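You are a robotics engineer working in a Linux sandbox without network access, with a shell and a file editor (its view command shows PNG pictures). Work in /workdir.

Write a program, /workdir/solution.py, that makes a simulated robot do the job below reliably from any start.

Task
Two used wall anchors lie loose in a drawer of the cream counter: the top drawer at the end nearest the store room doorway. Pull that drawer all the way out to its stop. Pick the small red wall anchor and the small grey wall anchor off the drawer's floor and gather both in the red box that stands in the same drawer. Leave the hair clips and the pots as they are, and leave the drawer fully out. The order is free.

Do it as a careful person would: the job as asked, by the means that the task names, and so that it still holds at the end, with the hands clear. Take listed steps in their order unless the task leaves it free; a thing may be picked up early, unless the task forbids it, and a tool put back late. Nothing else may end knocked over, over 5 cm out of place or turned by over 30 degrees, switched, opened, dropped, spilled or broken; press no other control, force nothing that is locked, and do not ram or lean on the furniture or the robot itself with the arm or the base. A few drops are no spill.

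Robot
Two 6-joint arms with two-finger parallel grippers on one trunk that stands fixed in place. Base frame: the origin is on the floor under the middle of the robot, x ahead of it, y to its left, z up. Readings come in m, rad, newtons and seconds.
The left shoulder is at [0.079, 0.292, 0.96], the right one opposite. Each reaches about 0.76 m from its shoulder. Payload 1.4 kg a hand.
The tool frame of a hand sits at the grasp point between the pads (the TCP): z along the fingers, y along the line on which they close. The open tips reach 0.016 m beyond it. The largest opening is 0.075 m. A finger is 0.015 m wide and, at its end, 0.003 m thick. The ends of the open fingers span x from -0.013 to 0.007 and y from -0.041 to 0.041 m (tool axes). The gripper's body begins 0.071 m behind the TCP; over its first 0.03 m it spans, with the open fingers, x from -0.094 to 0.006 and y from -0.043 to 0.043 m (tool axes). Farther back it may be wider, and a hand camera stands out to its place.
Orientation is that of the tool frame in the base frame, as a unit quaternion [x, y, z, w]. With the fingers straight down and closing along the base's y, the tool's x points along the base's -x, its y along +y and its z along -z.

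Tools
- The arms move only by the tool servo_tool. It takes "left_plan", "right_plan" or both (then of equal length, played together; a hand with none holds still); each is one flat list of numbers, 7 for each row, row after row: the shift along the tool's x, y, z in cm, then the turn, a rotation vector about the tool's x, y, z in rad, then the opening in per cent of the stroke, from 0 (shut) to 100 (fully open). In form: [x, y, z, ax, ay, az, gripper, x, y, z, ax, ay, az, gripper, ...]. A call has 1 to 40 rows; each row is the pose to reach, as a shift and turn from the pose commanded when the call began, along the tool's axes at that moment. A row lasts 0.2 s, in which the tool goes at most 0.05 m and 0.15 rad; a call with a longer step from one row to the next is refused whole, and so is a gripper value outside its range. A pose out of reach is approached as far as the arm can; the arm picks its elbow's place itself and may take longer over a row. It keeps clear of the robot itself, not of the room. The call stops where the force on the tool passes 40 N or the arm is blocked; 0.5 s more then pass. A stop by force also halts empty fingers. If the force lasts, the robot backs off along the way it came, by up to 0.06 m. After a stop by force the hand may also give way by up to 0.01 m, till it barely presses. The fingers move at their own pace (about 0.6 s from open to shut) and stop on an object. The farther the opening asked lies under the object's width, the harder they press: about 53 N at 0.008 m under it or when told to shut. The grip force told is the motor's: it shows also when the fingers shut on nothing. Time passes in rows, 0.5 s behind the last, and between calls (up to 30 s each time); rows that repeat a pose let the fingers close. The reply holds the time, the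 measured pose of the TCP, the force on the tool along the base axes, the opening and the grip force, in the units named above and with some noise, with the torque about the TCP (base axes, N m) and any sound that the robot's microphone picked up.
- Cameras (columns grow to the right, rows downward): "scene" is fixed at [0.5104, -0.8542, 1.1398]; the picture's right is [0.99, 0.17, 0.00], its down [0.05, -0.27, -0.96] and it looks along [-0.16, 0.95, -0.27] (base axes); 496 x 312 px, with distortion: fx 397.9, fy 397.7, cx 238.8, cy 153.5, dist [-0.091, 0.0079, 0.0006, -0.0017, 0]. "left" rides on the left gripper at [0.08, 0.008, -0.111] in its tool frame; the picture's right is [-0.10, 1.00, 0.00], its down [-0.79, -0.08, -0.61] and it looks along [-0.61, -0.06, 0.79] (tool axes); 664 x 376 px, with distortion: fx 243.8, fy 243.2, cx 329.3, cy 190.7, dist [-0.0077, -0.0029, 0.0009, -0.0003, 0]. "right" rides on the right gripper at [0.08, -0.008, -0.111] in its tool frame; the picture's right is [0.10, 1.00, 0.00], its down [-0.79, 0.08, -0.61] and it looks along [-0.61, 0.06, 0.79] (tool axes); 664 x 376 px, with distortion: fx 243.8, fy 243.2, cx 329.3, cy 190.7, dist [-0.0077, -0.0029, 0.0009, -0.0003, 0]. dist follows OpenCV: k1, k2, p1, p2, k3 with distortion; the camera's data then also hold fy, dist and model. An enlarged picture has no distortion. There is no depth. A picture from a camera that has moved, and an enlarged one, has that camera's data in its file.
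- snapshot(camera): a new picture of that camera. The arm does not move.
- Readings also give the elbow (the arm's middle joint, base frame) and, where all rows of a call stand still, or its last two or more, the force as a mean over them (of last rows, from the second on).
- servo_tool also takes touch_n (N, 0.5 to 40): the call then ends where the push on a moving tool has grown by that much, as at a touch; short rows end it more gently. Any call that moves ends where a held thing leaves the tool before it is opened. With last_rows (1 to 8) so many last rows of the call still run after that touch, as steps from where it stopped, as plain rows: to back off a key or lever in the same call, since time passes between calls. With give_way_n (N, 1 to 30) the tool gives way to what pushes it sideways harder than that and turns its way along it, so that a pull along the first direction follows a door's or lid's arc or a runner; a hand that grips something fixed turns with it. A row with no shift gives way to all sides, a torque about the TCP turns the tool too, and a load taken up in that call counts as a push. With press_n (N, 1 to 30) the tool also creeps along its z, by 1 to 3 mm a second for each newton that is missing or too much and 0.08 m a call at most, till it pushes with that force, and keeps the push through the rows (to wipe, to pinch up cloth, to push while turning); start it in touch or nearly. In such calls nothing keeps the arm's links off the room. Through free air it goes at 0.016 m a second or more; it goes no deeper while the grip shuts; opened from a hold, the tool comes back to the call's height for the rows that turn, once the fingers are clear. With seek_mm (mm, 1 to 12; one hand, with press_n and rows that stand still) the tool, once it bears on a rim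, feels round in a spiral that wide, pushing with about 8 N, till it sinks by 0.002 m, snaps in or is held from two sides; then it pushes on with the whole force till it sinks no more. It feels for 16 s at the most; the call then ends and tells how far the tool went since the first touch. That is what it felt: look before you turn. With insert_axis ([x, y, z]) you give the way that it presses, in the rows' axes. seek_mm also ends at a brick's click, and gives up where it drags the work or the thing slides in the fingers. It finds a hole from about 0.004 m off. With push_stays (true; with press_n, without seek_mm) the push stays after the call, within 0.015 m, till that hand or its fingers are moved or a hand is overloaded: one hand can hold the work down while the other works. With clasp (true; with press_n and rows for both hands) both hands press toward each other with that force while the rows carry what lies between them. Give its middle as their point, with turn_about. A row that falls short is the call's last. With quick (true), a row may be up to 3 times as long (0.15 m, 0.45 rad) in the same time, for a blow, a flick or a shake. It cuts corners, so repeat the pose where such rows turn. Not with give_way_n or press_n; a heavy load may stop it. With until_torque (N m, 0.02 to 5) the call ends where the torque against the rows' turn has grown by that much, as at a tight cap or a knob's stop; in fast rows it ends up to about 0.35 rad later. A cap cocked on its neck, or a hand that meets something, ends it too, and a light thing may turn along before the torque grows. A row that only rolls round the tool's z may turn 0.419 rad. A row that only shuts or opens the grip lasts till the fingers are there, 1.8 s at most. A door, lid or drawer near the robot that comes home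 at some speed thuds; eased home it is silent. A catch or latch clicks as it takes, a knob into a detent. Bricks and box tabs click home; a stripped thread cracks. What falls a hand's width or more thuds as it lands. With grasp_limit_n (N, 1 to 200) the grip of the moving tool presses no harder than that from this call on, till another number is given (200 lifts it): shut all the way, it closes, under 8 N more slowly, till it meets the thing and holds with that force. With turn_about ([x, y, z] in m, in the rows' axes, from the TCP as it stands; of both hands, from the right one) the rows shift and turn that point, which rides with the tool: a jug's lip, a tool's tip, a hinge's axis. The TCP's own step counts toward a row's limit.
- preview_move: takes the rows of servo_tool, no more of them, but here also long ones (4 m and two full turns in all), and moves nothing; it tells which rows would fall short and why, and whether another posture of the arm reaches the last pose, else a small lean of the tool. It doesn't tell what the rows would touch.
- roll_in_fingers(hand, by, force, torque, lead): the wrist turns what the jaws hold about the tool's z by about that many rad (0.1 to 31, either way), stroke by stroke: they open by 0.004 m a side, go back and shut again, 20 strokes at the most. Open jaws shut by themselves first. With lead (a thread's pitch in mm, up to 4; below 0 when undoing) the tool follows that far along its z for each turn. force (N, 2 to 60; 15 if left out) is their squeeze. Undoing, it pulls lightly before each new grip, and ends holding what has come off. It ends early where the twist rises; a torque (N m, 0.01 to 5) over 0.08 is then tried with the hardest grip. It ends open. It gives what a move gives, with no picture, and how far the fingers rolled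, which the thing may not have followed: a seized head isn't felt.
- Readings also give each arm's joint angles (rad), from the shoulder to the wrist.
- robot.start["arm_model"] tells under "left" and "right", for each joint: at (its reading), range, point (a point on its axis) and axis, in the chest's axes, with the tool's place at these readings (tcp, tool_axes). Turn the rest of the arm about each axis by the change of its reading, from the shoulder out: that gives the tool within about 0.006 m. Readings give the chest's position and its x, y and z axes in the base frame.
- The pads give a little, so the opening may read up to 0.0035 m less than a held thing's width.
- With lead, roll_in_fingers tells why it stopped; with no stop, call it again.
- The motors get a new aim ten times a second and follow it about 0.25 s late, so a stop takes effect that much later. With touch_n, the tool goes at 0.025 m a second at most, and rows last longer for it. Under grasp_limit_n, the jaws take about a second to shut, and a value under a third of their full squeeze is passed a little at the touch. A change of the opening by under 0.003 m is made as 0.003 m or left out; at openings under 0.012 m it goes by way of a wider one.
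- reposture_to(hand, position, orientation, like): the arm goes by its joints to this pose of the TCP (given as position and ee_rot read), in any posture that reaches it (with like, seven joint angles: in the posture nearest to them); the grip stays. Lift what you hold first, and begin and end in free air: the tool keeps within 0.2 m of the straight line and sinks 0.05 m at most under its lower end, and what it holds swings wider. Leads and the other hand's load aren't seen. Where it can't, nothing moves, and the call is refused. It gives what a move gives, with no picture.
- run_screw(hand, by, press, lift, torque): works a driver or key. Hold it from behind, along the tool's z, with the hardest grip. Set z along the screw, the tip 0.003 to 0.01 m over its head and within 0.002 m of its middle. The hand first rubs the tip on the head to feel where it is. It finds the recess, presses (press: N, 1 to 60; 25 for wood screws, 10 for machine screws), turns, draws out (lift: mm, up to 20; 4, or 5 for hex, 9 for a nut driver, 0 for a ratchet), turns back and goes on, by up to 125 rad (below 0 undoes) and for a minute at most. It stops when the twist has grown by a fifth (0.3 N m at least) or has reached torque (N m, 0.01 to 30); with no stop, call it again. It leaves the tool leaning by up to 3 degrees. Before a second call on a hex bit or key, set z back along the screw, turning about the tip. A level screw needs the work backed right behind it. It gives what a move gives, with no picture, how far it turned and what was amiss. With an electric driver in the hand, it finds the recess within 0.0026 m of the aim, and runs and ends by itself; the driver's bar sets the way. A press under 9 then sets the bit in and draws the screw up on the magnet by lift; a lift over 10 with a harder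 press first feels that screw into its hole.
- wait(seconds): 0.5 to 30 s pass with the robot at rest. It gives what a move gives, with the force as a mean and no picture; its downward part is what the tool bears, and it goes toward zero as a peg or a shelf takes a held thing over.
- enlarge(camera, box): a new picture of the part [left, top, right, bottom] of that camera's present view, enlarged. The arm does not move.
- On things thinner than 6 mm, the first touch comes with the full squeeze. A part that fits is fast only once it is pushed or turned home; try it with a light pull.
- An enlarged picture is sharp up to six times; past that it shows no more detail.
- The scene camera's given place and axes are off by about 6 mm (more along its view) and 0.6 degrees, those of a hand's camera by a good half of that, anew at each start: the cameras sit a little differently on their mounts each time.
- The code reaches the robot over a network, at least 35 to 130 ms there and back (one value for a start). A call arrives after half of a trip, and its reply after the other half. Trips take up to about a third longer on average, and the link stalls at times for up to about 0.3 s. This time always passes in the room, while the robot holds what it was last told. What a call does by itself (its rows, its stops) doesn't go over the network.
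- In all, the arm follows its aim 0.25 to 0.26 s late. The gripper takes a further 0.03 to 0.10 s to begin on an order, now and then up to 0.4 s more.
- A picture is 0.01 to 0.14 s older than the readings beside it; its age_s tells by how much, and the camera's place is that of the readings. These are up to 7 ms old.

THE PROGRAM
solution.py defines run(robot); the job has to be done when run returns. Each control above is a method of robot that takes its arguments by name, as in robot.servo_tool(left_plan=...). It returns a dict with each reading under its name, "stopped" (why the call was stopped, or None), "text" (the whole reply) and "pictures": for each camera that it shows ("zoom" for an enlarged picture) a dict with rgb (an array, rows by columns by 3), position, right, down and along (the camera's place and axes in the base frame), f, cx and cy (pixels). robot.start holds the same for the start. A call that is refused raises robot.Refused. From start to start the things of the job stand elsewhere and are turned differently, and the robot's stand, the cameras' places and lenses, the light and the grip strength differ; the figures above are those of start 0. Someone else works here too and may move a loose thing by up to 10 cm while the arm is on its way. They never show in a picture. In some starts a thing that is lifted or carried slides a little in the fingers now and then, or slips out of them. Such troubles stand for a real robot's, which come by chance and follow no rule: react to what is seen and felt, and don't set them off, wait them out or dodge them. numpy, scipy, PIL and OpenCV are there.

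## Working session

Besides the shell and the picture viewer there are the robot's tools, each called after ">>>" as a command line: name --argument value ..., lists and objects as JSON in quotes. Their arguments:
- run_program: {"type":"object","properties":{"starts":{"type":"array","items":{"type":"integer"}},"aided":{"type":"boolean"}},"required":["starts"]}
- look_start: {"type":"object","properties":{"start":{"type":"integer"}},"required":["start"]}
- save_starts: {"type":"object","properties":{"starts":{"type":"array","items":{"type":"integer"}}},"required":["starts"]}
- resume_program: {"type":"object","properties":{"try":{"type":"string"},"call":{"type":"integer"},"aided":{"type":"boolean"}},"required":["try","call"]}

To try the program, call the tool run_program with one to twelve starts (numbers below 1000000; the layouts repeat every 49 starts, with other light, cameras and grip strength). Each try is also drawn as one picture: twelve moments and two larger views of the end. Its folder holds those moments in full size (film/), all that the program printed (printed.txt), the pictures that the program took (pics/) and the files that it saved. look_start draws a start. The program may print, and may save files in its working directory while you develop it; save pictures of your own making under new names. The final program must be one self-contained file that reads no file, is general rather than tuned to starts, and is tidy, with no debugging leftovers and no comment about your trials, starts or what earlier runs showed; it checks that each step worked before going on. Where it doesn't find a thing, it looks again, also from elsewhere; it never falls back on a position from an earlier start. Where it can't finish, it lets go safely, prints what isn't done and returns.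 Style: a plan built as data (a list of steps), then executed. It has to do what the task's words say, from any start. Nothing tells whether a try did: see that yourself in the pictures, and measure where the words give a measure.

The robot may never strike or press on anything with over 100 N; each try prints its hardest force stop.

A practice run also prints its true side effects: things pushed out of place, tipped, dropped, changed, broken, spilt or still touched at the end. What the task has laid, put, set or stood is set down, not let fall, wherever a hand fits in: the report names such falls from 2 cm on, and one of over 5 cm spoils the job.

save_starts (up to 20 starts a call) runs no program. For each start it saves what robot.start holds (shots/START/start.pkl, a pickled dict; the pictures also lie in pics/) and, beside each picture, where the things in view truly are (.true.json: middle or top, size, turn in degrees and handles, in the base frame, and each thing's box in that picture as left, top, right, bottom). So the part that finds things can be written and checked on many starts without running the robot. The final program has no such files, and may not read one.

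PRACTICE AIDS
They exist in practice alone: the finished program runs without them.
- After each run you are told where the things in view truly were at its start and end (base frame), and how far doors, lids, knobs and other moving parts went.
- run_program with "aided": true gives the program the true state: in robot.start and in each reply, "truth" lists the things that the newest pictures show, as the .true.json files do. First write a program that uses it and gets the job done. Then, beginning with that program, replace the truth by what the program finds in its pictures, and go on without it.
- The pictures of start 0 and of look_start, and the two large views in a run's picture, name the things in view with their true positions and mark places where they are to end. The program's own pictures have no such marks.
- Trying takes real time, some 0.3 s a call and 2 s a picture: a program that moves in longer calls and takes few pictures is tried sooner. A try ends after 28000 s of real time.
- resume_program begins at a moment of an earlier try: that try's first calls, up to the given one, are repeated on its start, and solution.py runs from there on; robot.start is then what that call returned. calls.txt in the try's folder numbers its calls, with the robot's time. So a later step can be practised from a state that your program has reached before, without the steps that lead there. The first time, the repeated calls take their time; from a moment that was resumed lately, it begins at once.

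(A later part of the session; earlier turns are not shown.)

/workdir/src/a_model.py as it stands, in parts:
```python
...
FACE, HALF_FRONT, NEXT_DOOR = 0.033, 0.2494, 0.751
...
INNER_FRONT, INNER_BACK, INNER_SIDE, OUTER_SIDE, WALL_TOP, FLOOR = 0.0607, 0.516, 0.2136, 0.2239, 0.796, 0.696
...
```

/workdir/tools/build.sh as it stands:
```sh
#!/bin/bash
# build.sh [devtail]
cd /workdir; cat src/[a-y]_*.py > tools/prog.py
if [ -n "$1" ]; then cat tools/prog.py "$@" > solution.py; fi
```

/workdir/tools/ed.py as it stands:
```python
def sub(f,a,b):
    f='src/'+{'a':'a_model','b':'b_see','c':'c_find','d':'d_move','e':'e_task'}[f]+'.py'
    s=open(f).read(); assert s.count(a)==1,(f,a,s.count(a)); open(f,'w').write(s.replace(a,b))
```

```bash
cd /workdir && python3 - <<'E'
import sys;sys.path.insert(0,'tools')
from ed import sub
sub('a','0.0148, -0.2606, 0.8544, 0.88, 0.8344','0.0166, -0.259, 0.8526, 0.8784, 0.8336')
sub('a','0.0508, 0.67, 0.8476','0.0516, 0.67, 0.847')
sub('a','0.0607, 0.516, 0.2136, 0.2239, 0.796, 0.696','0.0611, 0.511, 0.2125, 0.2227, 0.7954, 0.696')
sub('a','WALL_TOP + 0.001), ("soft", INNER_BACK, INNER_SIDE, FLOOR))]','WALL_TOP + 0.0034), ("soft", INNER_BACK, INNER_SIDE, FLOOR + 0.003))]')
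sub('a','FACE, HALF_FRONT, NEXT_DOOR = 0.033,','FACE, HALF_FRONT, NEXT_DOOR = 0.0334,')
E
tools/build.sh tools/dev.py; export OMP_NUM_THREADS=1; time python3 tools/replay.py v2 runs/010_start{2,3,5,6,7,15} runs/012_start*;  python3 tools/bundle.py v2 | tail -25 | grep -v " [0-9]$"
```

```text
high 79 mean [-0.1 -0.4] sd [1.3 1.2] p90 2.8 max 4.6
low 75 mean [-1.  -0.6] sd [1.9 2.3] p90 5.1 max 6.8
out err mean -0.8 sd 0.6 unfitted [('010_start2', 83, np.int64(29), 34, 0), ('010_start15', 55, np.int64(99), 217, 18), ('012_start7', 38, np.int64(20), 23, 0)]
worst [('010_start15', 36, (-5.0), (-4.0)), ('012_start12', 33, (-3.0), (-6.0))]
landmark rms mm 0.909589801623842
0 step y [ 406.6 -259.   852.6] off [ 1.5  0.  -1.6] sd [0.2 0.1] 1005
1 wood y [406.6 222.7 852.6] off [ 1.2  0.  -1. ] sd [0.4 0.2] 399
2 step y [ 406.6 -259.   878.4] off [-0.1  0.  -0.7] sd [0.2 0.1] 923
3 step x [ 406.6 -259.   878.4] off [0.  0.9 0.4] sd [0.2 0.2] 306
5 gap z [423.4 751.  100. ] off [ 0.6 -0.3  0. ] sd [0.4 0.5] 210
9 step y [  33.4 -249.4  847. ] off [ 0.6  0.  -0.1] sd [0.1 0.1] 718
10 step y [  51.6 -249.4  847. ] off [ 0.5  0.  -0.7] sd [0.1 0.1] 846
11 step y [  61.1 -212.5  795.4] off [ 0.5  0.  -0.6] sd [0.1 0.1] 1055
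12 soft y [  61.1 -212.5  696. ] off [ 0.3  0.  -0.5] sd [0.2 0.4] 53
13 step y [ 511.  -212.5  798.8] off [-1.6  0.  -0.2] sd [0.5 0.2] 708
14 soft y [ 511.  -212.5  699. ] off [ 0.3  0.  -0.5] sd [0.8 0.6] 82
15 step y [ 441.6 -212.5  833.6] off [-0.6  0.  -0.5] sd [0.3 0.2] 743
17 step x [ 61.1 212.5 795.4] off [ 0.  -0.3  0.4] sd [0.3 0.2] 607
18 step x [ 61.1 222.7 795.4] off [ 0.   1.3 -2.5] sd [0.3 0.2] 317
19 soft x [ 61.1 212.5 696. ] off [ 0.  -0.9  1.2] sd [0.5 0.5] 49
20 step x [  33.4 -249.4  847. ] off [ 0.   1.  -0.3] sd [0.3 0.2] 48
21 step x [  61.1 -212.5  795.4] off [ 0.   0.3 -0.4] sd [0.1 0.1] 1967
22 step x [  61.1 -222.7  795.4] off [ 0.   0.4 -0.1] sd [0.1 0.1] 1865
23 soft x [  61.1 -212.5  696. ] off [0.  0.5 0. ] sd [0.2 0.3] 76
real	3m8.029s
user	5m20.028s
sys	0m11.977s
```

```bash
cd /workdir && ls && wc -l src/*.py && cat src/c_find.py
```

```text
pics
runs
shots
solution.py
src
src_v1
src_v2
start0
tools
view
  266 src/a_model.py
  315 src/b_see.py
  258 src/c_find.py
  207 src/d_move.py
  438 src/e_task.py
 1484 total
# ---------------------------------------------------------------------------------------- what lies in the drawer
# These places are in the drawer's frame, which is the counter's moved out with the drawer.

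ANCHOR_LENGTH, ANCHOR_RADIUS = 0.038, 0.0043
BOX_HALF, BOX_CORNER, BOX_RIM, BOX_FLOOR = np.array([0.05, 0.04]), 0.011, FLOOR + 0.045, FLOOR + 0.003
POT_RADIUS, POT_RING, POT_TOP = 0.036, 0.0295, FLOOR + 0.04
CELL = 0.001
MAP_X, MAP_Y = np.arange(0.02, 0.55, CELL), np.arange(-0.24, 0.24, CELL)
MAP = grid(MAP_X, MAP_Y).reshape(len(MAP_X), len(MAP_Y), 2)
INSIDE = np.clip(MAP, [INNER_FRONT + 0.004, 0.004 - INNER_SIDE], [INNER_BACK - 0.004, INNER_SIDE - 0.004])
LYING = FLOOR + ANCHOR_RADIUS
COLOURS = "red", "grey"

Anchor = namedtuple("Anchor", "centre angle sightings")
Patch = namedtuple("Patch", "centre angle length misfit")


def cells(places):
    """The map's column and row of places."""
    return ((places[..., :2] - MAP[0, 0]) / CELL)[..., ::-1]


def at_height(places, z):
    return np.concatenate([places, np.full_like(places[..., :1], z)], -1)


def grown(mask, radius):
    disc = cv2.getStructuringElement(cv2.MORPH_ELLIPSE, (2 * radius + 1,) * 2)
    return cv2.dilate(mask.astype(np.uint8), disc) > 0


def box_frame(box):
    return pose((box[0], box[1], 0), (0, 0, box[2]))


def box_outline(box):
    """Points round the box's rim and round its foot."""
    corners = np.repeat([[1, 1], [-1, 1], [-1, -1], [1, -1]], 3, 0) * (BOX_HALF - BOX_CORNER)
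    rim = corners + BOX_CORNER * heading(np.pi / 4 * (2 * np.arange(4)[:, None] + np.arange(3)).ravel())[:, :2]
    return carried(box_frame(box), np.r_[at_height(rim, BOX_RIM), at_height(rim, FLOOR)])


def same_place(box, other):
    return norm(box[:2] - other[:2]) < 0.007 and abs(np.sin(box[2] - other[2])) < 0.1


def pot_outline(pot):
    rim = pot + POT_RADIUS * heading(np.arange(16) * np.pi / 8)[:, :2]
    return np.r_[at_height(rim, POT_TOP), at_height(rim, FLOOR)]


def anchor_points(anchor):
    along = np.linspace(-1, 1, 7)[:, None] * (ANCHOR_LENGTH / 2 - ANCHOR_RADIUS)
    return at_height(anchor.centre, LYING) + along * heading(anchor.angle)


class FloorMap:
    """A view as seen from straight above, at the height of a lying anchor; `odd` is how it differs from the wood."""

    def __init__(self, view):
        self.eye = view.pose[:3, 3] + [view.out, 0, 0]
        pixels = view.pixels(at_height(MAP - [view.out, 0], LYING))
        self.seen = view.in_sight(pixels) & ~hidden(self.eye, at_height(INSIDE, LYING), furniture(view.out) + [view.out, 0, 0])
        self.tones = cv2.GaussianBlur(sample(view.tones, pixels), (0, 0), 0.8)
        hue = np.abs(self.tones[..., 2] - 0.12) < 0.2
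        usual = np.median(self.tones[self.seen & hue], 0) if (self.seen & hue).any() else np.zeros(3)
        wood = self.seen & (np.abs(self.tones[..., 2] - usual[2]) < 0.22)
        rough = np.where(wood[..., None], self.tones - usual, 0)
        smooth = cv2.medianBlur(np.clip(128 + rough * [50, 200, 200], 0, 255).astype(np.uint8), 41)
        self.odd = self.tones - usual - (smooth - 128.0) / [50, 200, 200]
        light, warm, ruddy = np.moveaxis(self.odd, -1, 0)
        self.red = self.seen & (ruddy > 0.3) & (ruddy > 0.65 * warm)
        self.bare = (np.abs(ruddy) < 0.14) & (-0.11 < warm) & (warm < 0.35)
        self.strange = (np.abs(ruddy) > 0.2) | (warm < -0.15) | (light < -0.8)

    def cast(self, points):
        """Where points of the drawer show in this map."""
        return self.eye + (points - self.eye) * (LYING - self.eye[2]) / (points[..., 2:] - self.eye[2])

    def silhouette(self, outline):
        mask = np.zeros(self.seen.shape, np.uint8)
        cv2.fillConvexPoly(mask, cv2.convexHull((16 * cells(self.cast(outline))).round().astype(np.int32)), 1, shift=4)
        return mask > 0

    def find_box(self, known):
        """The place and turn of the box whose silhouette covers the large red patch, if enough of it is in sight;
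        else the known box, unless it is seen to be gone."""
        if known is not None:
            shown = self.silhouette(box_outline(known)) & self.seen
            known = None if shown.sum() > 1500 and self.red[shown].mean() < 0.55 else known
        patch = ~grown(~self.red, 9)
        if patch.sum() < 800:
            return known
        bare = self.seen & (np.abs(self.odd[..., 2]) < 0.2) & ~((self.odd[..., 1] < -0.1) & grown(self.red, 8))
        label = self.silhouette(at_height(MAP[self.red & grown(patch, 12)], LYING))
        worth = self.red.astype(np.float32) - (bare & ~label)

        def merit(box):
            moved = 1 if known is None else norm(np.r_[box[:2] - known[:2], 0.05 * np.sin(box[2] - known[2])])
            return worth[self.silhouette(box_outline(box))].sum() + 400 * np.exp(-(moved / 0.02) ** 2)

        def climb(box, sizes):
            best = merit(box)
            for size in sizes:
                steps = size * np.r_[np.eye(3), -np.eye(3)] * [1, 1, 20]
                while True:
                    merits = [merit(box + step) for step in steps]
                    if max(merits) <= best:
                        break
                    box, best = box + steps[np.argmax(merits)], max(merits)
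            return box

        middle = MAP[patch].mean(0)
        middle += (self.eye[:2] - middle) * (BOX_RIM - FLOOR) / 2 / (self.eye[2] - LYING)
        starts = [np.r_[middle, turn] for turn in np.arange(6) * np.pi / 6] + ([] if known is None else [known])
        box = climb(max((climb(start, (0.008, 0.004, 0.002)) for start in starts), key=merit), (0.001, 0.0005))
        covered = self.silhouette(box_outline(box))
        shown = (covered & self.seen).sum()
        rim_shown = lookup(self.seen, cells(self.cast(box_outline(box)[:12]))).mean()
        return box if shown > 0.55 * covered.sum() and rim_shown > 0.5 and merit(box) > 0.65 * shown else known

    def find_pots(self, known):
        """The middles of the black lids with their white rings; a known one stays unless it is seen to be gone."""
        scale = (self.eye[2] - LYING) / (self.eye[2] - POT_TOP)
        span = np.arange(-70, 71) * CELL / scale
        radius, seen = np.hypot(*np.meshgrid(span, span)), self.seen[..., None].astype(np.float32)

        def round_about(inner, outer):
            ring = (inner <= radius) & (radius < outer)
            sums = cv2.filter2D(np.dstack([self.tones[..., :2] * seen, seen]), -1, ring / ring.sum(),
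                                borderType=cv2.BORDER_CONSTANT)
            return np.moveaxis(sums[..., :2] / np.maximum(sums[..., 2:], 0.01), -1, 0), sums[..., 2]

        (white, _), shown = round_about(POT_RING - 0.001, POT_RING + 0.001)
        black = np.maximum(*(round_about(POT_RING + by - 0.001, POT_RING + by + 0.001)[0][0] for by in (-0.004, 0.004)))
        neutral = round_about(POT_RADIUS + 0.001, POT_RADIUS + 0.006)[0][1] - round_about(0, POT_RING)[0][1]
        places = cells(self.cast(at_height(np.reshape(known, (-1, 2)), POT_TOP)))
        pots = [pot for pot, at in zip(known, places) if lookup((shown < 0.7) | grown(neutral > 0.1, 10), at)]
        merit = (white - black + neutral) * shown * ((white - black > 0.25) & (neutral > 0.15) & (shown > 0.5))
        while merit.max() > 0.2:
            best = np.unravel_index(merit.argmax(), merit.shape)
            self.debug2.append((merit[best], (white - black)[best], neutral[best], shown[best]))  # DEV
            merit[norm(MAP - MAP[best]) < 1.7 * POT_RADIUS * scale] = 0
            pot = self.eye[:2] + (MAP[best] - self.eye[:2]) / scale
            pots = [other for other in pots if norm(other - pot) > 1.5 * POT_RADIUS] + [pot]
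        return pots

    def strength(self, colour):
        """How much each place looks like an anchor of this colour; nothing where it does not."""
        _, warm, ruddy = np.moveaxis(self.odd, -1, 0)
        if colour == "red":
            return ruddy * (self.red & (warm > 0.35 * ruddy))
        return -warm * (warm < -0.11) * ~grown(self.seen & ((ruddy > 0.2) | (ruddy < -0.28)), 2)

    def patches(self, colour, free):
        """The patches of this colour on the floor that is free to see, with how ill each fits an anchor."""
        strength = self.strength(colour) * free
        count, labels, stats, _ = cv2.connectedComponentsWithStats((strength > 0).astype(np.uint8))
        patches = []
        for k in 1 + np.flatnonzero(stats[1:, cv2.CC_STAT_AREA] > 120):
            patch = labels == k
            patch &= strength > 0.4 * np.percentile(strength[patch], 90)
            axes = np.linalg.eigh(np.cov(MAP[patch].T))[1][:, ::-1]
            along, across = (MAP[patch] @ axes).T
            ends = np.percentile(along, [0.5, 99.5])
            length, width = np.ptp(ends) + CELL, 3.7 * across.std()
            centre = axes @ [ends.mean(), across.mean()]
            slant = np.abs((centre - self.eye[:2]) @ axes) / (self.eye[2] - LYING)

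            def strips(lengthwise, crosswise):
                return np.array([cells(centre + side * grid(lengthwise, crosswise) @ axes.T) for side in (1, -1)])

            beyond = strips(length / 2 + np.arange(0.004, 0.0075, CELL), [-CELL, 0, CELL])
            beside = strips(np.linspace(-0.3, 0.3, 7) * length, [width / 2 + 0.003])
            tone = np.median(self.odd[patch], 0)
            taper = abs(np.log((along > ends.mean()).sum() / max((along < ends.mean()).sum(), 1) + 1e-6))
            misfit = max(abs(length - ANCHOR_LENGTH - 0.002) / 0.008,
                         abs(width - 2 * ANCHOR_RADIUS * np.hypot(1, slant[1])) / 0.004,
                         (1 - patch.sum() * CELL**2 / (length * width)) / 0.4, taper / 0.45,
                         (1 - lookup(free, beyond).mean(1).min()) / 0.3,
                         (1 - lookup(self.bare, beyond).mean(1).min()) / 0.6,
                         (1 - lookup(self.bare & free, beside).mean(1).max()) / 0.35,
                         norm(slant) / 2.2, abs(tone[0] + 0.42) / 0.55 if colour == "grey" else 0)
            self.debug.append((colour, centre, length, width, misfit, tone, slant, taper, patch.sum() * CELL**2 / (length * width), lookup(free, beyond).mean(1), lookup(self.bare, beyond).mean(1), lookup(self.bare & free, beside).mean(1)))  # DEV
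            patches.append(Patch(centre, np.arctan2(axes[1, 0], axes[0, 0]), length, misfit))
        return sorted(patches, key=lambda patch: patch.misfit)

    def find_anchor(self, colour, free, known):
        """The anchor of this colour; the known one stays unless it is seen again, or seen to be gone or a clip."""
        patches = self.patches(colour, free)
        if known is not None:
            near = [patch for patch in patches if norm(patch.centre - known.centre) < 0.018]
            points = cells(anchor_points(known))
            shown = lookup(~grown(~free, 3), points)
            gone = shown.sum() >= 4 and not lookup(grown(self.strength(colour) > 0, 4), points)[shown].any()
            if near and near[0].misfit < 1:
                return Anchor(*near[0][:2], known.sightings + 1)
            if not gone and not any(0.052 < patch.length < 0.062 for patch in near):
                return known
        return Anchor(*patches[0][:2], 1) if patches and patches[0].misfit < 1 else None


class Contents:
    """What the pictures have shown in the drawer so far."""

    def __init__(self):
        self.box, self.pots, self.anchors, self.boxed = None, [], dict.fromkeys(COLOURS), {}
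        self.clutter = np.zeros(MAP.shape[:2], bool)
        self.unseen = np.ones(MAP.shape[:2], bool)

    def update(self, view):
        floor = FloorMap(view)
        view.floor, floor.debug, floor.debug2 = floor, [], []  # DEV
        if floor.eye[2] > WALL_TOP:
            self.box, self.pots = floor.find_box(self.box), floor.find_pots(self.pots)
        tall = grown(~grown(~floor.red, 11), 12)
        for outline in self.outlines():
            tall |= grown(floor.silhouette(outline), 2)
        free = floor.seen & ~tall
        floor.free = free  # DEV
        self.clutter[free] = floor.strange[free]
        self.unseen &= grown(~free, 12)
        self.anchors = {colour: floor.find_anchor(colour, free, known) for colour, known in self.anchors.items()}

    def outlines(self):
        return [pot_outline(pot) for pot in self.pots] + ([] if self.box is None else [box_outline(self.box)])

    def blocks(self):
        """Blocks that stand for the box and the pots where it matters what they hide."""
        inset = np.array([0.006, 0.006, 0])
        return np.reshape([[outline.min(0) + inset, outline.max(0) - inset] for outline in self.outlines()], (-1, 2, 3))

    def distance(self, spare=None):
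        """A function that tells how far points are from the things in the drawer, but for the anchor to spare."""
        low = self.clutter & (INSIDE == MAP).all(-1)
        low = grown(~grown(~low, 1), 1)
        if spare is not None:
            low &= norm(MAP[:, :, None] - anchor_points(spare)[:, :2]).min(-1) > 0.011
        if self.box is not None:
            low &= norm(MAP - self.box[:2]) > BOX_HALF[0]
        apart = cv2.distanceTransform((~low).astype(np.uint8), cv2.DIST_L2, 3) * CELL

        def measure(points):
            def upright(beside, top):
                above = points[..., 2] - top
                return np.hypot(np.maximum(beside, 0), np.maximum(above, 0)) + np.minimum(np.maximum(beside, above), 0)

            gaps = [upright(lookup(apart, cells(points)) + 0.001, LYING + ANCHOR_RADIUS) + 0.001]
            gaps += [upright(norm(points[..., :2] - pot) - POT_RADIUS, POT_TOP) for pot in self.pots]
            if self.box is not None:
                over = np.abs(carried(inv(box_frame(self.box)), points)[..., :2]) - BOX_HALF + BOX_CORNER
                outside = norm(np.maximum(over, 0)) + np.minimum(over.max(-1), 0) - BOX_CORNER
                gaps.append(upright(np.abs(outside + 0.002) - 0.002, BOX_RIM))
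            return np.min(gaps, 0)

        return measure
```

```bash
cd /workdir && cat src/e_task.py
```

```text
# ------------------------------------------------------------------------------------------------------ the job

HANDLE_OPENING, HOOK_Z = 0.038, 0.821
STAND_OFF, HOVER, LAST_LOOK, CARRY = 0.13, 0.058, 0.015, 0.062
TOUCH, LET_GO = 20, 0.009

Pinch = namedtuple("Pinch", "turns skews rolls offsets opening width cost")
Grasp = namedtuple("Grasp", "colour hand pose pinch sink cost")

ACROSS = Pinch([0, 180], np.arange(-30, 31, 10), np.arange(-24, 25, 4), np.linspace(-0.01, 0.01, 5),
               0.028, 2 * ANCHOR_RADIUS, 0)
END_TO_END = Pinch([90, -90], [0, -5, 5], np.arange(-12, 13, 3), np.linspace(-0.006, 0.006, 9),
                   0.056, ANCHOR_LENGTH, 2.5)
PINCHES = [ACROSS, ACROSS._replace(opening=0.02, cost=0.6), END_TO_END]


class Job(Hands):
    """The steps of the job and the checks of their results. A step that cannot go on raises Trouble."""

    def __init__(self, robot):
        super().__init__(robot)
        self.grasp, self.tried, self.viewpoints, self.stop = None, [], [], np.inf

    def find_counter(self):
        lookouts = [None] + [(x, lean, turn) for x, lean in ((0.31, 20), (0.25, 5)) for turn in (0, 30, -30)]
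        waiting = list(SIDE)
        for lookout in lookouts:
            for hand in list(waiting):
                if lookout is not None:
                    x, lean, turn = lookout
                    goal = frame([x, 0.19 * SIDE[hand], 1.02], hand_axes([turn, lean, 0]))
                    self.play(hand, [np.linspace(arm_joints(hand, self.aim[hand]), arm_joints(hand, goal), 10)])
                if self.look(hand):
                    waiting.remove(hand)
            if self.estimate.located and (lookout is not None or not waiting):
                return
        raise Trouble("the counter is not in sight")

    def most_out(self):
        """How far the drawer can come before its front would meet the robot's beam."""
        outs = np.arange(0.1, TRAVEL + 0.0005, 0.001)
        corners = grid(FACE - outs, [-HALF_FRONT, HALF_FRONT], [PANEL_TOP])
        ahead = carried(inv(self.estimate.robot_frame()), corners)[:, 0].reshape(-1, 2).min(1)
        return outs[ahead > BEAM[1, 0]].max(initial=0.1)

    def plan_pull(self):
        """The hand and the poses with which to take the handle and pull it as far as there is room for the hand."""
        now, plans = self.estimate.out, []
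        for hand, side, first, last, far in product(SIDE, (1, -1), (45, 35, 55), (20, 30), (0.33, 0.3, 0.27, 0.24, 0.21)):
            outs = np.linspace(now, far, 6)
            lean = np.interp(outs, [0.08, far], [first, last])
            poses = frame(at_height(np.c_[-outs, 0 * outs], HANDLE_Z), hand_axes(side * np.c_[0 * lean - 90, 0 * lean, lean]))
            q, room = self.estimate.joints(hand, np.r_[[poses[0] @ pose((0, 0, -0.1))], poses])
            if far > now and far < self.most_out() - 0.02 and room.min() > 0.03:
                plans.append((far + min(room.min(), 0.25) / 2 - abs(first - 45) / 500 - last / 2000, hand, poses, q, outs))
        for _, hand, poses, q, outs in sorted(plans, key=lambda plan: -plan[0]):
            beam = block_distance(arm_balls(hand, q[-1], HANDLE_OPENING)[0], BEAM[None]).min()
            gaps = [self.clearance(hand, row, HANDLE_OPENING, np.r_[furniture(out), surroundings(out)[1:]])
                    for row, out in zip(q[1:], outs)]
            if beam > 0.045 and min(gaps) > 0.003:
                return hand, poses
        raise Trouble("no hand reaches the drawer's handle")

    def pull_handle(self):
        hand, poses = self.plan_pull()
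        self.use(hand)
        for back in 0.1, 0.14, 0.08:
            self.travel(hand, poses[0] @ pose((0, 0, -back)), HANDLE_OPENING)
            if self.look(hand):
                break
        else:
            raise Trouble("the handle is not where it was seen")
        poses[0, 0, 3] = -self.estimate.out
        self.settle(hand, poses[0] @ pose((0, 0, -0.03)), 0.003, speed=0.1)
        try:
            self.settle(hand, poses[0], 0.005, touch_n=TOUCH)
            if not 0.006 < self.grip(hand, 0) < 0.014:
                raise Trouble("the fingers missed the handle")
            self.play(hand, [self.estimate.joints(hand, np.r_[[self.aimed(hand)], poses[1:]])[0]], speed=0.07)
            self.estimate.set_out(-self.tool(hand)[0, 3], 0.005 if self.width(hand) > 0.006 else 0.05)
            self.slide(hand, self.tool(hand))
        finally:
            self.grip(hand, HANDLE_OPENING)
            self.back_off(hand, -0.04 * self.tool(hand)[:3, 2])
        self.look(hand)

    def draw_to_stop(self):
        """The handle ends up too near the robot for a hand, so the last stretch is pulled from behind the front."""
        most = self.most_out()
        if most < TRAVEL - 0.015 and self.estimate.out > most - 0.01:
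            raise Trouble("the robot's own frame stands in the drawer's way")
        tries = grid([0, 0.06, -0.06], [0, 8, 16])

        def hooked(behind, high=HOOK_Z):
            return frame(np.c_[np.full(len(tries), PANEL_BACK + behind), tries[:, 0], np.full(len(tries), high)],
                         hand_axes(np.outer(tries[:, 1], [0, 1, 0])))

        way, plans = np.stack([hooked(0.035 - self.estimate.out, high) for high in (0.9, HOOK_Z)], 1), {}
        for hand in SIDE:
            cost = np.abs(tries) @ [2, 0.05] + 0.5 * (hand in self.parked) + self.strain(hand, hooked(-most))
            plans[hand] = self.cheapest(hand, way, cost, lambda q: self.clearance(hand, q, 0, self.blocks()), 0.012, 0.004)
        hand = min(plans, key=lambda h: plans[h][1])
        choice = plans[hand][0]
        if choice is None:
            raise Trouble("no hand reaches behind the drawer's front")
        self.use(hand)
        self.travel(hand, way[choice, 0], 0)
        self.look(hand)
        self.settle(hand, hooked(0.035 - self.estimate.out, 0.9)[choice], 0.008)
        self.settle(hand, hooked(0.035 - self.estimate.out)[choice], 0.008, speed=0.08)
        reached = self.estimate.out - 0.01
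        for aim in np.arange(max(self.estimate.out, most - 0.02), most + 0.11, 0.015):
            stopped = self.slide(hand, hooked(FINGER_FRONT - aim)[choice], speed=0.05)
            edge = carried(self.tool(hand), np.array([[FINGER_FRONT, 0, HOOK_Z - PANEL_TOP]]))[0]
            before, reached = reached, PANEL_BACK - edge[0]
            stalled = stopped or (reached > most - 0.012 and reached - before < 0.004)
            if stalled:
                break
        self.estimate.set_out(min(reached, TRAVEL), 0.006)
        self.back_off(hand, [0.03, 0, 0], 0.08 * UP)
        if not self.look(hand):
            self.survey(self.open_floor())
        if stalled and self.estimate.out > TRAVEL - 0.006:
            self.stop = min(self.estimate.out, TRAVEL)

    def is_fully_out(self):
        return self.estimate.out > self.stop - 0.003

    def open_floor(self):
        """The floor that is not under the worktop, without what the box and the pots stand on."""
        floor = MAP[..., 0] < self.estimate.out + TOP_FRONT
        for outline in self.contents.outlines():
            floor &= norm(MAP - outline[:, :2].mean(0)) > np.ptp(outline[:, :2], axis=0).mean() / 2 + 0.018
        return floor

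    def covered(self, hand, poses, spots):
        """Whether the furniture, the box or a pot hides each spot from the camera, at each pose of the hand."""
        blocks = np.r_[furniture(self.estimate.out), self.contents.blocks() - [self.estimate.out, 0, 0]]
        return hidden((poses @ self.estimate.mount[hand])[:, None, :3, 3], spots, blocks)

    def survey(self, wanted):
        """Looks from a new place from which most of the wanted part of the floor is in sight."""
        spots = at_height(INSIDE[::14, ::14][wanted[::14, ::14]], LYING) - [self.estimate.out, 0, 0]
        tries = grid([0.1, 0.17, 0.24, 0.31], np.linspace(-0.18, 0.18, 7), [0.92, 0.97], np.arange(-75, 76, 25), [0, 12, 25])
        poses = frame(tries[:, :3] - [self.estimate.out, 0, 0], hand_axes(np.c_[tries[:, 3:], np.zeros(len(tries))]))
        plans = {}
        for hand in SIDE:
            view, cameras = self.last_view[hand], poses @ self.estimate.mount[hand]
            view.mask_hand(self.estimate.mount[hand], 0)
            eyes = cameras[:, None, :3, 3]
            shown = view.in_sight(view.pixels(spots, cameras)) & ~self.covered(hand, poses, spots)
            worth = (shown * np.minimum(0.36 / norm(spots - eyes), 1) ** 2).sum(1) / max(len(spots), 1)
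            again = sum(np.exp(-(norm(eyes[:, 0] - eye) / 0.06) ** 2) for eye in self.viewpoints[-4:])
            plans[hand] = self.cheapest(hand, poses[:, None], 4 * (1 - worth) + again + self.swing_cost(hand, poses),
                                        lambda q: self.clearance(hand, q, 0, self.blocks()), 0.03, 0.015)
        hand = min(plans, key=lambda h: plans[h][1])
        if plans[hand][0] is None:
            raise Trouble("no hand can look into the drawer")
        self.use(hand)
        self.travel(hand, poses[plans[hand][0]], 0)
        self.look(hand)
        self.viewpoints.append(self.last_view[hand].pose[:3, 3])

    def search(self, found):
        """Looks over the whole floor, view by view, till `found` says so."""
        self.contents.unseen[:] = True
        for _ in range(5):
            wanted = self.contents.unseen & self.open_floor()
            if found() or wanted.sum() < 600:
                break
            self.survey(wanted)
        return found()

    def look_over(self):
        """Shows whether the drawer has crept in or an anchor still lies on its floor."""
        self.estimate.set_out(self.estimate.out, 0.003)
        self.survey(self.open_floor())

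    def pinch_poses(self, anchor, pinch):
        """Poses for a pinch, with the tip of one open finger on the floor; their costs, and how far they sink as the
        fingers shut."""
        turn, skew, lean, roll, off = grid(pinch.turns, pinch.skews, np.arange(-20, 46, 5), pinch.rolls, pinch.offsets).T
        axes = hand_axes(np.c_[np.degrees(anchor.angle) + turn + skew, lean, roll])
        height = -(finger_tips(pinch.width) @ axes[:, 2].T).min(0)
        depth = (height - ANCHOR_RADIUS) / -axes[:, 2, 2]
        aside = off[:, None] * heading(anchor.angle + np.radians(turn))
        middle = at_height(anchor.centre - [self.estimate.out, 0], LYING)
        poses = frame(middle + aside - depth[:, None] * axes[..., 2], axes)
        cost = pinch.cost + (skew / 22) ** 2 + ((lean - 8) / 35) ** 2 + (roll / 14) ** 2 + (off / 0.011) ** 2
        if pinch.width == ANCHOR_LENGTH:
            x, _, z = carried(inv(poses), middle[None])[:, 0].T
            bite = np.min([TIP - z, FINGER_FRONT - x, x - np.interp(z, FINGER_Z, FINGER_BACK)], 0)
            cost += np.where(bite < 0.002, np.inf, 5 * (1 - bite / ANCHOR_RADIUS) ** 2)
        sink = (pinch.opening - pinch.width) / 2 * np.abs(axes[:, 2, 1])
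        self.tries = np.c_[turn + skew, lean, roll, off]  # DEV
        return shifted(poses, sink[:, None] * UP), cost, sink

    def plan_grasp(self, colour):
        """The best way to pinch the anchor; ways that were tried in vain count for less."""
        anchor, best = self.contents.anchors[colour], None
        things, blocks = self.contents.distance(spare=anchor), self.blocks(floor=False)
        points = anchor_points(anchor) - [self.estimate.out, 0, 0]
        for pinch, hand in product(PINCHES, SIDE):
            poses, cost, sink = self.pinch_poses(anchor, pinch)
            ways = np.stack([shifted(poses, up * UP) for up in (0, 0.025, HOVER)], 1)
            cost += self.swing_cost(hand, ways[:, 2]) + 0.6 * self.covered(hand, ways[:, 1], points).mean(1)
            for tried in self.tried:
                cost += 0.4 * (tried.hand == hand) * np.exp(-(norm(between(tried.pose, poses)[:, 3:]) / 0.4) ** 2)
            k, cost = self.cheapest(hand, ways, cost, lambda q: self.clearance(hand, q, pinch.opening, blocks, things),
                                    0.008, 0, best.cost if best else np.inf)
            if k is not None:
                best = Grasp(colour, hand, poses[k], pinch, sink[k], cost)
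                self.note = self.tries[k]  # DEV
        if best is None:
            raise Trouble("there is no room to take the anchor")
        return best

    def stand_off(self, hand, goal):
        """The highest pose above the goal that is in reach and clear."""
        poses = shifted(goal, np.linspace(STAND_OFF, HOVER, 6)[:, None] * UP)
        q, room = self.estimate.joints(hand, poses)
        fine = (room > 0.04) & (self.clearance(hand, q, 0.03, self.blocks()) > 0.008)
        return poses[fine.argmax() if fine.any() else -1]

    def close_in(self, colour):
        """Comes down over the anchor and looks at each height; gives the grasp, or None if the anchor is elsewhere."""
        anchor = self.contents.anchors[colour]
        grasp = self.plan_grasp(colour)
        hand, goal, opening = grasp.hand, grasp.pose, grasp.pinch.opening
        self.use(hand)
        near = self.is_above(hand, goal, STAND_OFF, 0.06, 0.6)
        for height in (HOVER, LAST_LOOK) if near else (STAND_OFF, HOVER, LAST_LOOK):
            if height == STAND_OFF:
                self.travel(hand, self.stand_off(hand, goal), opening)
            elif height == HOVER and not self.is_above(hand, goal, HOVER, 0.012, 0.15):
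                self.travel(hand, shifted(goal, HOVER * UP), opening, speed=0.12)
            else:
                self.settle(hand, shifted(goal, HOVER * UP), 0.007, opening=opening)
            if height == LAST_LOOK:
                self.settle(hand, shifted(goal, LAST_LOOK * UP), 0.003, touch_n=TOUCH)
            if not self.look(hand) and self.estimate.doubt(hand) > 0.004:
                self.survey(norm(MAP - anchor.centre) < 0.05)
                return None
            seen = self.contents.anchors[colour]
            if seen is None or norm(seen.centre - anchor.centre) > 0.007 or abs(np.sin(seen.angle - anchor.angle)) > 0.2:
                return None
            goal = shifted(grasp.pose, at_height(seen.centre - anchor.centre, 0))
        return grasp._replace(pose=goal)

    def line_up(self, colour):
        contents = self.contents
        for _ in range(6):
            if not self.search(lambda: contents.anchors[colour] is not None and contents.box is not None):
                raise Trouble("the red box is not in sight" if contents.box is None else "the anchor is not in sight")
            if contents.anchors[colour].sightings < 2:
                self.survey(norm(MAP - contents.anchors[colour].centre) < 0.05)
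            elif (grasp := self.close_in(colour)) is not None and contents.box is not None:
                return grasp
        raise Trouble("the anchor could not be lined up")

    def touch_down(self, hand, goal, press):
        """Goes down to the goal, with the command leading as it does now and `press` metres farther."""
        for _ in range(2):
            miss = goal[:3, 3] - self.tool(hand)[:3, 3]
            self.slide(hand, shifted(self.aimed(hand), miss - press * UP), touch_n=TOUCH)
            if self.tool(hand)[2, 3] < goal[2, 3] + 0.003:
                break
        return self.tool(hand)[2, 3] - goal[2, 3]

    def holds(self):
        grasp = self.grasp
        if grasp is None or self.opening[grasp.hand] > 0:
            return False
        return -0.005 < self.width(grasp.hand) - grasp.pinch.width < 0.003

    def check_hold(self):
        if not self.holds():
            raise Trouble("the anchor has slipped out of the fingers")

    def load_points(self):
        """Where in the drawer the anchor is, or would be, that the hand took."""
        hand = self.grasp.hand
        return carried(self.tool(hand), self.load[hand]) + [self.estimate.out, 0, 0]

    def take(self, colour):
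        grasp = self.line_up(colour)
        hand, contents = grasp.hand, self.contents
        self.tried.append(grasp)
        if self.touch_down(hand, grasp.pose, 0.005) > 0.005:
            raise Trouble("the fingers did not reach the drawer's floor")
        self.slide(hand, shifted(self.aimed(hand), -grasp.sink * UP), opening=0)
        load = carried(inv(self.tool(hand)), anchor_points(contents.anchors[colour]) - [self.estimate.out, 0, 0])
        self.grasp, contents.anchors[colour] = grasp, None
        contents.boxed.pop(colour, None)
        if not self.holds():
            self.grip(hand, grasp.pinch.opening)
            self.back_off(hand, HOVER * UP)
            raise Trouble("the fingers missed the anchor")
        self.load[hand] = load * [1, grasp.pinch.width == ANCHOR_LENGTH, 1]

    def plan_release(self):
        """The best pose in which to lay what the hand holds on the box's floor, beside what lies there."""
        hand, box, boxed = self.grasp.hand, self.contents.box, list(self.contents.boxed.values())
        things, blocks = self.contents.distance(), self.blocks(floor=False)
        tries = grid(np.linspace(-0.024, 0.024, 5), np.linspace(-0.018, 0.018, 5), np.arange(-180, 180, 15),
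                     np.arange(-20, 41, 10), np.arange(-20, 21, 10))
        axes = hand_axes(tries[:, 2:] + [np.degrees(box[2]) % 15, 0, 0])
        opening, load = self.grasp.pinch.width + LET_GO, self.load[hand]
        lowest = np.minimum((finger_tips(opening) @ axes[:, 2].T).min(0), (load @ axes[:, 2].T).min(0) - ANCHOR_RADIUS)
        places = carried(box_frame(box), at_height(tries[:, :2], 0))[:, :2] - (axes @ load.mean(0))[:, :2]
        poses = frame(np.c_[places, BOX_FLOOR + 0.002 - lowest], axes)
        laid = carried(inv(box_frame(box)) @ poses, load)
        poses = shifted(poses, [-self.estimate.out, 0, 0])
        ways = np.stack([shifted(poses, up * UP) for up in (0, 0.02, 0.04, CARRY)], 1)
        slant = axes[:, 2] @ unit(load[-1] - load[0])
        cost = (slant / 0.35) ** 2 + (tries[:, 4] / 30) ** 2 + 2 * self.swing_cost(hand, ways[:, -1])
        for other in boxed:
            cost += 1.5 * np.maximum(1 - norm(laid[:, :, None, :2] - other[:, :2]).min((1, 2)) / 0.028, 0)
        cost += 0 if boxed else 0.3 * (1 - np.abs(tries[:, 0]) / 0.024)
        k, _ = self.cheapest(hand, ways, cost, lambda q: self.clearance(hand, q, opening, blocks, things), 0.012, 0.001)
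        if k is None:
            raise Trouble("there is no room to reach into the box")
        self.note = tries[k]  # DEV
        return poses[k]

    def carry_to_box(self):
        """Lifts the anchor just over the box's rim and follows the box if that has moved; gives the pose to let go in."""
        hand, contents, goal = self.grasp.hand, self.contents, self.plan_release()
        self.slide(hand, shifted(self.grasp.pose, (CARRY + 0.006) * UP), speed=0.09)
        for _ in range(4):
            self.check_hold()
            box = contents.box
            self.travel(hand, shifted(goal, CARRY * UP), speed=0.12)
            self.look(hand)
            self.check_hold()
            if contents.box is None:
                break
            if same_place(contents.box, box):
                return shifted(goal, at_height(contents.box[:2] - box[:2], 0))
            goal = self.plan_release()
        raise Trouble("the red box is not where it was seen")

    def lower(self, goal):
        """Sets the anchor down; tells how far above the goal the hand came to rest."""
        hand = self.grasp.hand
        if self.tool(hand)[2, 3] > goal[2, 3] + 0.02:
            self.settle(hand, shifted(goal, (CARRY - 0.008) * UP), 0.005)
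            self.settle(hand, shifted(goal, 0.016 * UP), 0.005, touch_n=TOUCH)
        return self.touch_down(hand, goal, 0.001)

    def let_go(self):
        """Opens the fingers and rises. An anchor that left them over the box is booked as lying in it."""
        grasp, contents = self.grasp, self.contents
        if contents.box is not None:
            points = carried(inv(box_frame(contents.box)), self.load_points())
            if (np.abs(points.mean(0)[:2]) < BOX_HALF + 0.01).all():
                contents.boxed[grasp.colour] = points
        self.load[grasp.hand] = NOTHING
        self.grip(grasp.hand, grasp.pinch.width + LET_GO)
        self.back_off(grasp.hand, max(FLOOR + TIP + CARRY + 0.015 - self.tool(grasp.hand)[2, 3], 0) * UP)

    def look_for_stray(self, colour):
        self.search(lambda: self.contents.anchors[colour] is not None)

    def gather(self, colour):
        self.take(colour)
        if self.lower(self.carry_to_box()) > 0.015:
            raise Trouble("the anchor could not be set down")
        self.check_hold()
        box = self.contents.box
        self.let_go()
        self.tried.clear()
        self.look(self.grasp.hand)
        if self.contents.box is None or not same_place(self.contents.box, box):
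            self.look_for_stray(colour)

    def recover(self):
        """After trouble, an anchor that is still held is laid back where it was taken, and one that fell is sought."""
        grasp = self.grasp
        if grasp is None or not len(self.load[grasp.hand]):
            return
        with suppress(Trouble):
            if self.holds() and not self.is_above(grasp.hand, grasp.pose, CARRY, 0.012, 0.15):
                self.travel(grasp.hand, shifted(grasp.pose, CARRY * UP), speed=0.12)
            if self.holds():
                self.lower(grasp.pose)
        self.let_go()
        self.look_for_stray(grasp.colour)

    def withdraw(self):
        for hand in sorted(SIDE, key=lambda h: h in self.parked):
            self.park(hand)

    def is_gathered(self, colour):
        return colour in self.contents.boxed and self.contents.anchors[colour] is None


Step = namedtuple("Step", "name action done tries needed")

WORK = [
    Step("find the cream counter", Job.find_counter, lambda job: job.estimate.located, 1, True),
    Step("pull the drawer out by its handle", Job.pull_handle, lambda job: job.estimate.out > 0.17, 3, True),
    Step("bring the drawer to its stop", Job.draw_to_stop, Job.is_fully_out, 3, False),
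    Step("put the red anchor in the box", lambda job: job.gather("red"), lambda job: job.is_gathered("red"), 5, False),
    Step("put the grey anchor in the box", lambda job: job.gather("grey"), lambda job: job.is_gathered("grey"), 5, False),
]
REVIEW = Step("look the drawer over", Job.look_over, None, 1, False)
LEAVE = Step("take the hands away", Job.withdraw, lambda job: len(job.parked) == len(SIDE), 3, False)
PLAN = WORK + [REVIEW] + WORK


def execute(job, step):
    """Tries a step till its result checks out; gives the reason if it never does."""
    reason = "its result did not check out"
    for _ in range(step.tries):
        if step.done is not None and step.done(job):
            break
        try:
            step.action(job)
        except (Trouble, job.robot.Refused) as trouble:
            reason = str(trouble)
            print("TROUBLE", step.name, "-", reason)  # DEV
            with suppress(Trouble, job.robot.Refused):
                job.recover()
    return None if step.done is None or step.done(job) else reason


def run(robot):
    job, reasons = Job(robot), {}
    for step in PLAN:
        reasons[step.name] = execute(job, step)
        if reasons[step.name] and step.needed:
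            break
    if job.estimate.located:
        reasons[LEAVE.name] = execute(job, LEAVE)
    for step in WORK + [LEAVE]:
        if not step.done(job):
            print(f"Not done: {step.name} ({reasons.get(step.name) or 'an earlier step failed'})")
```

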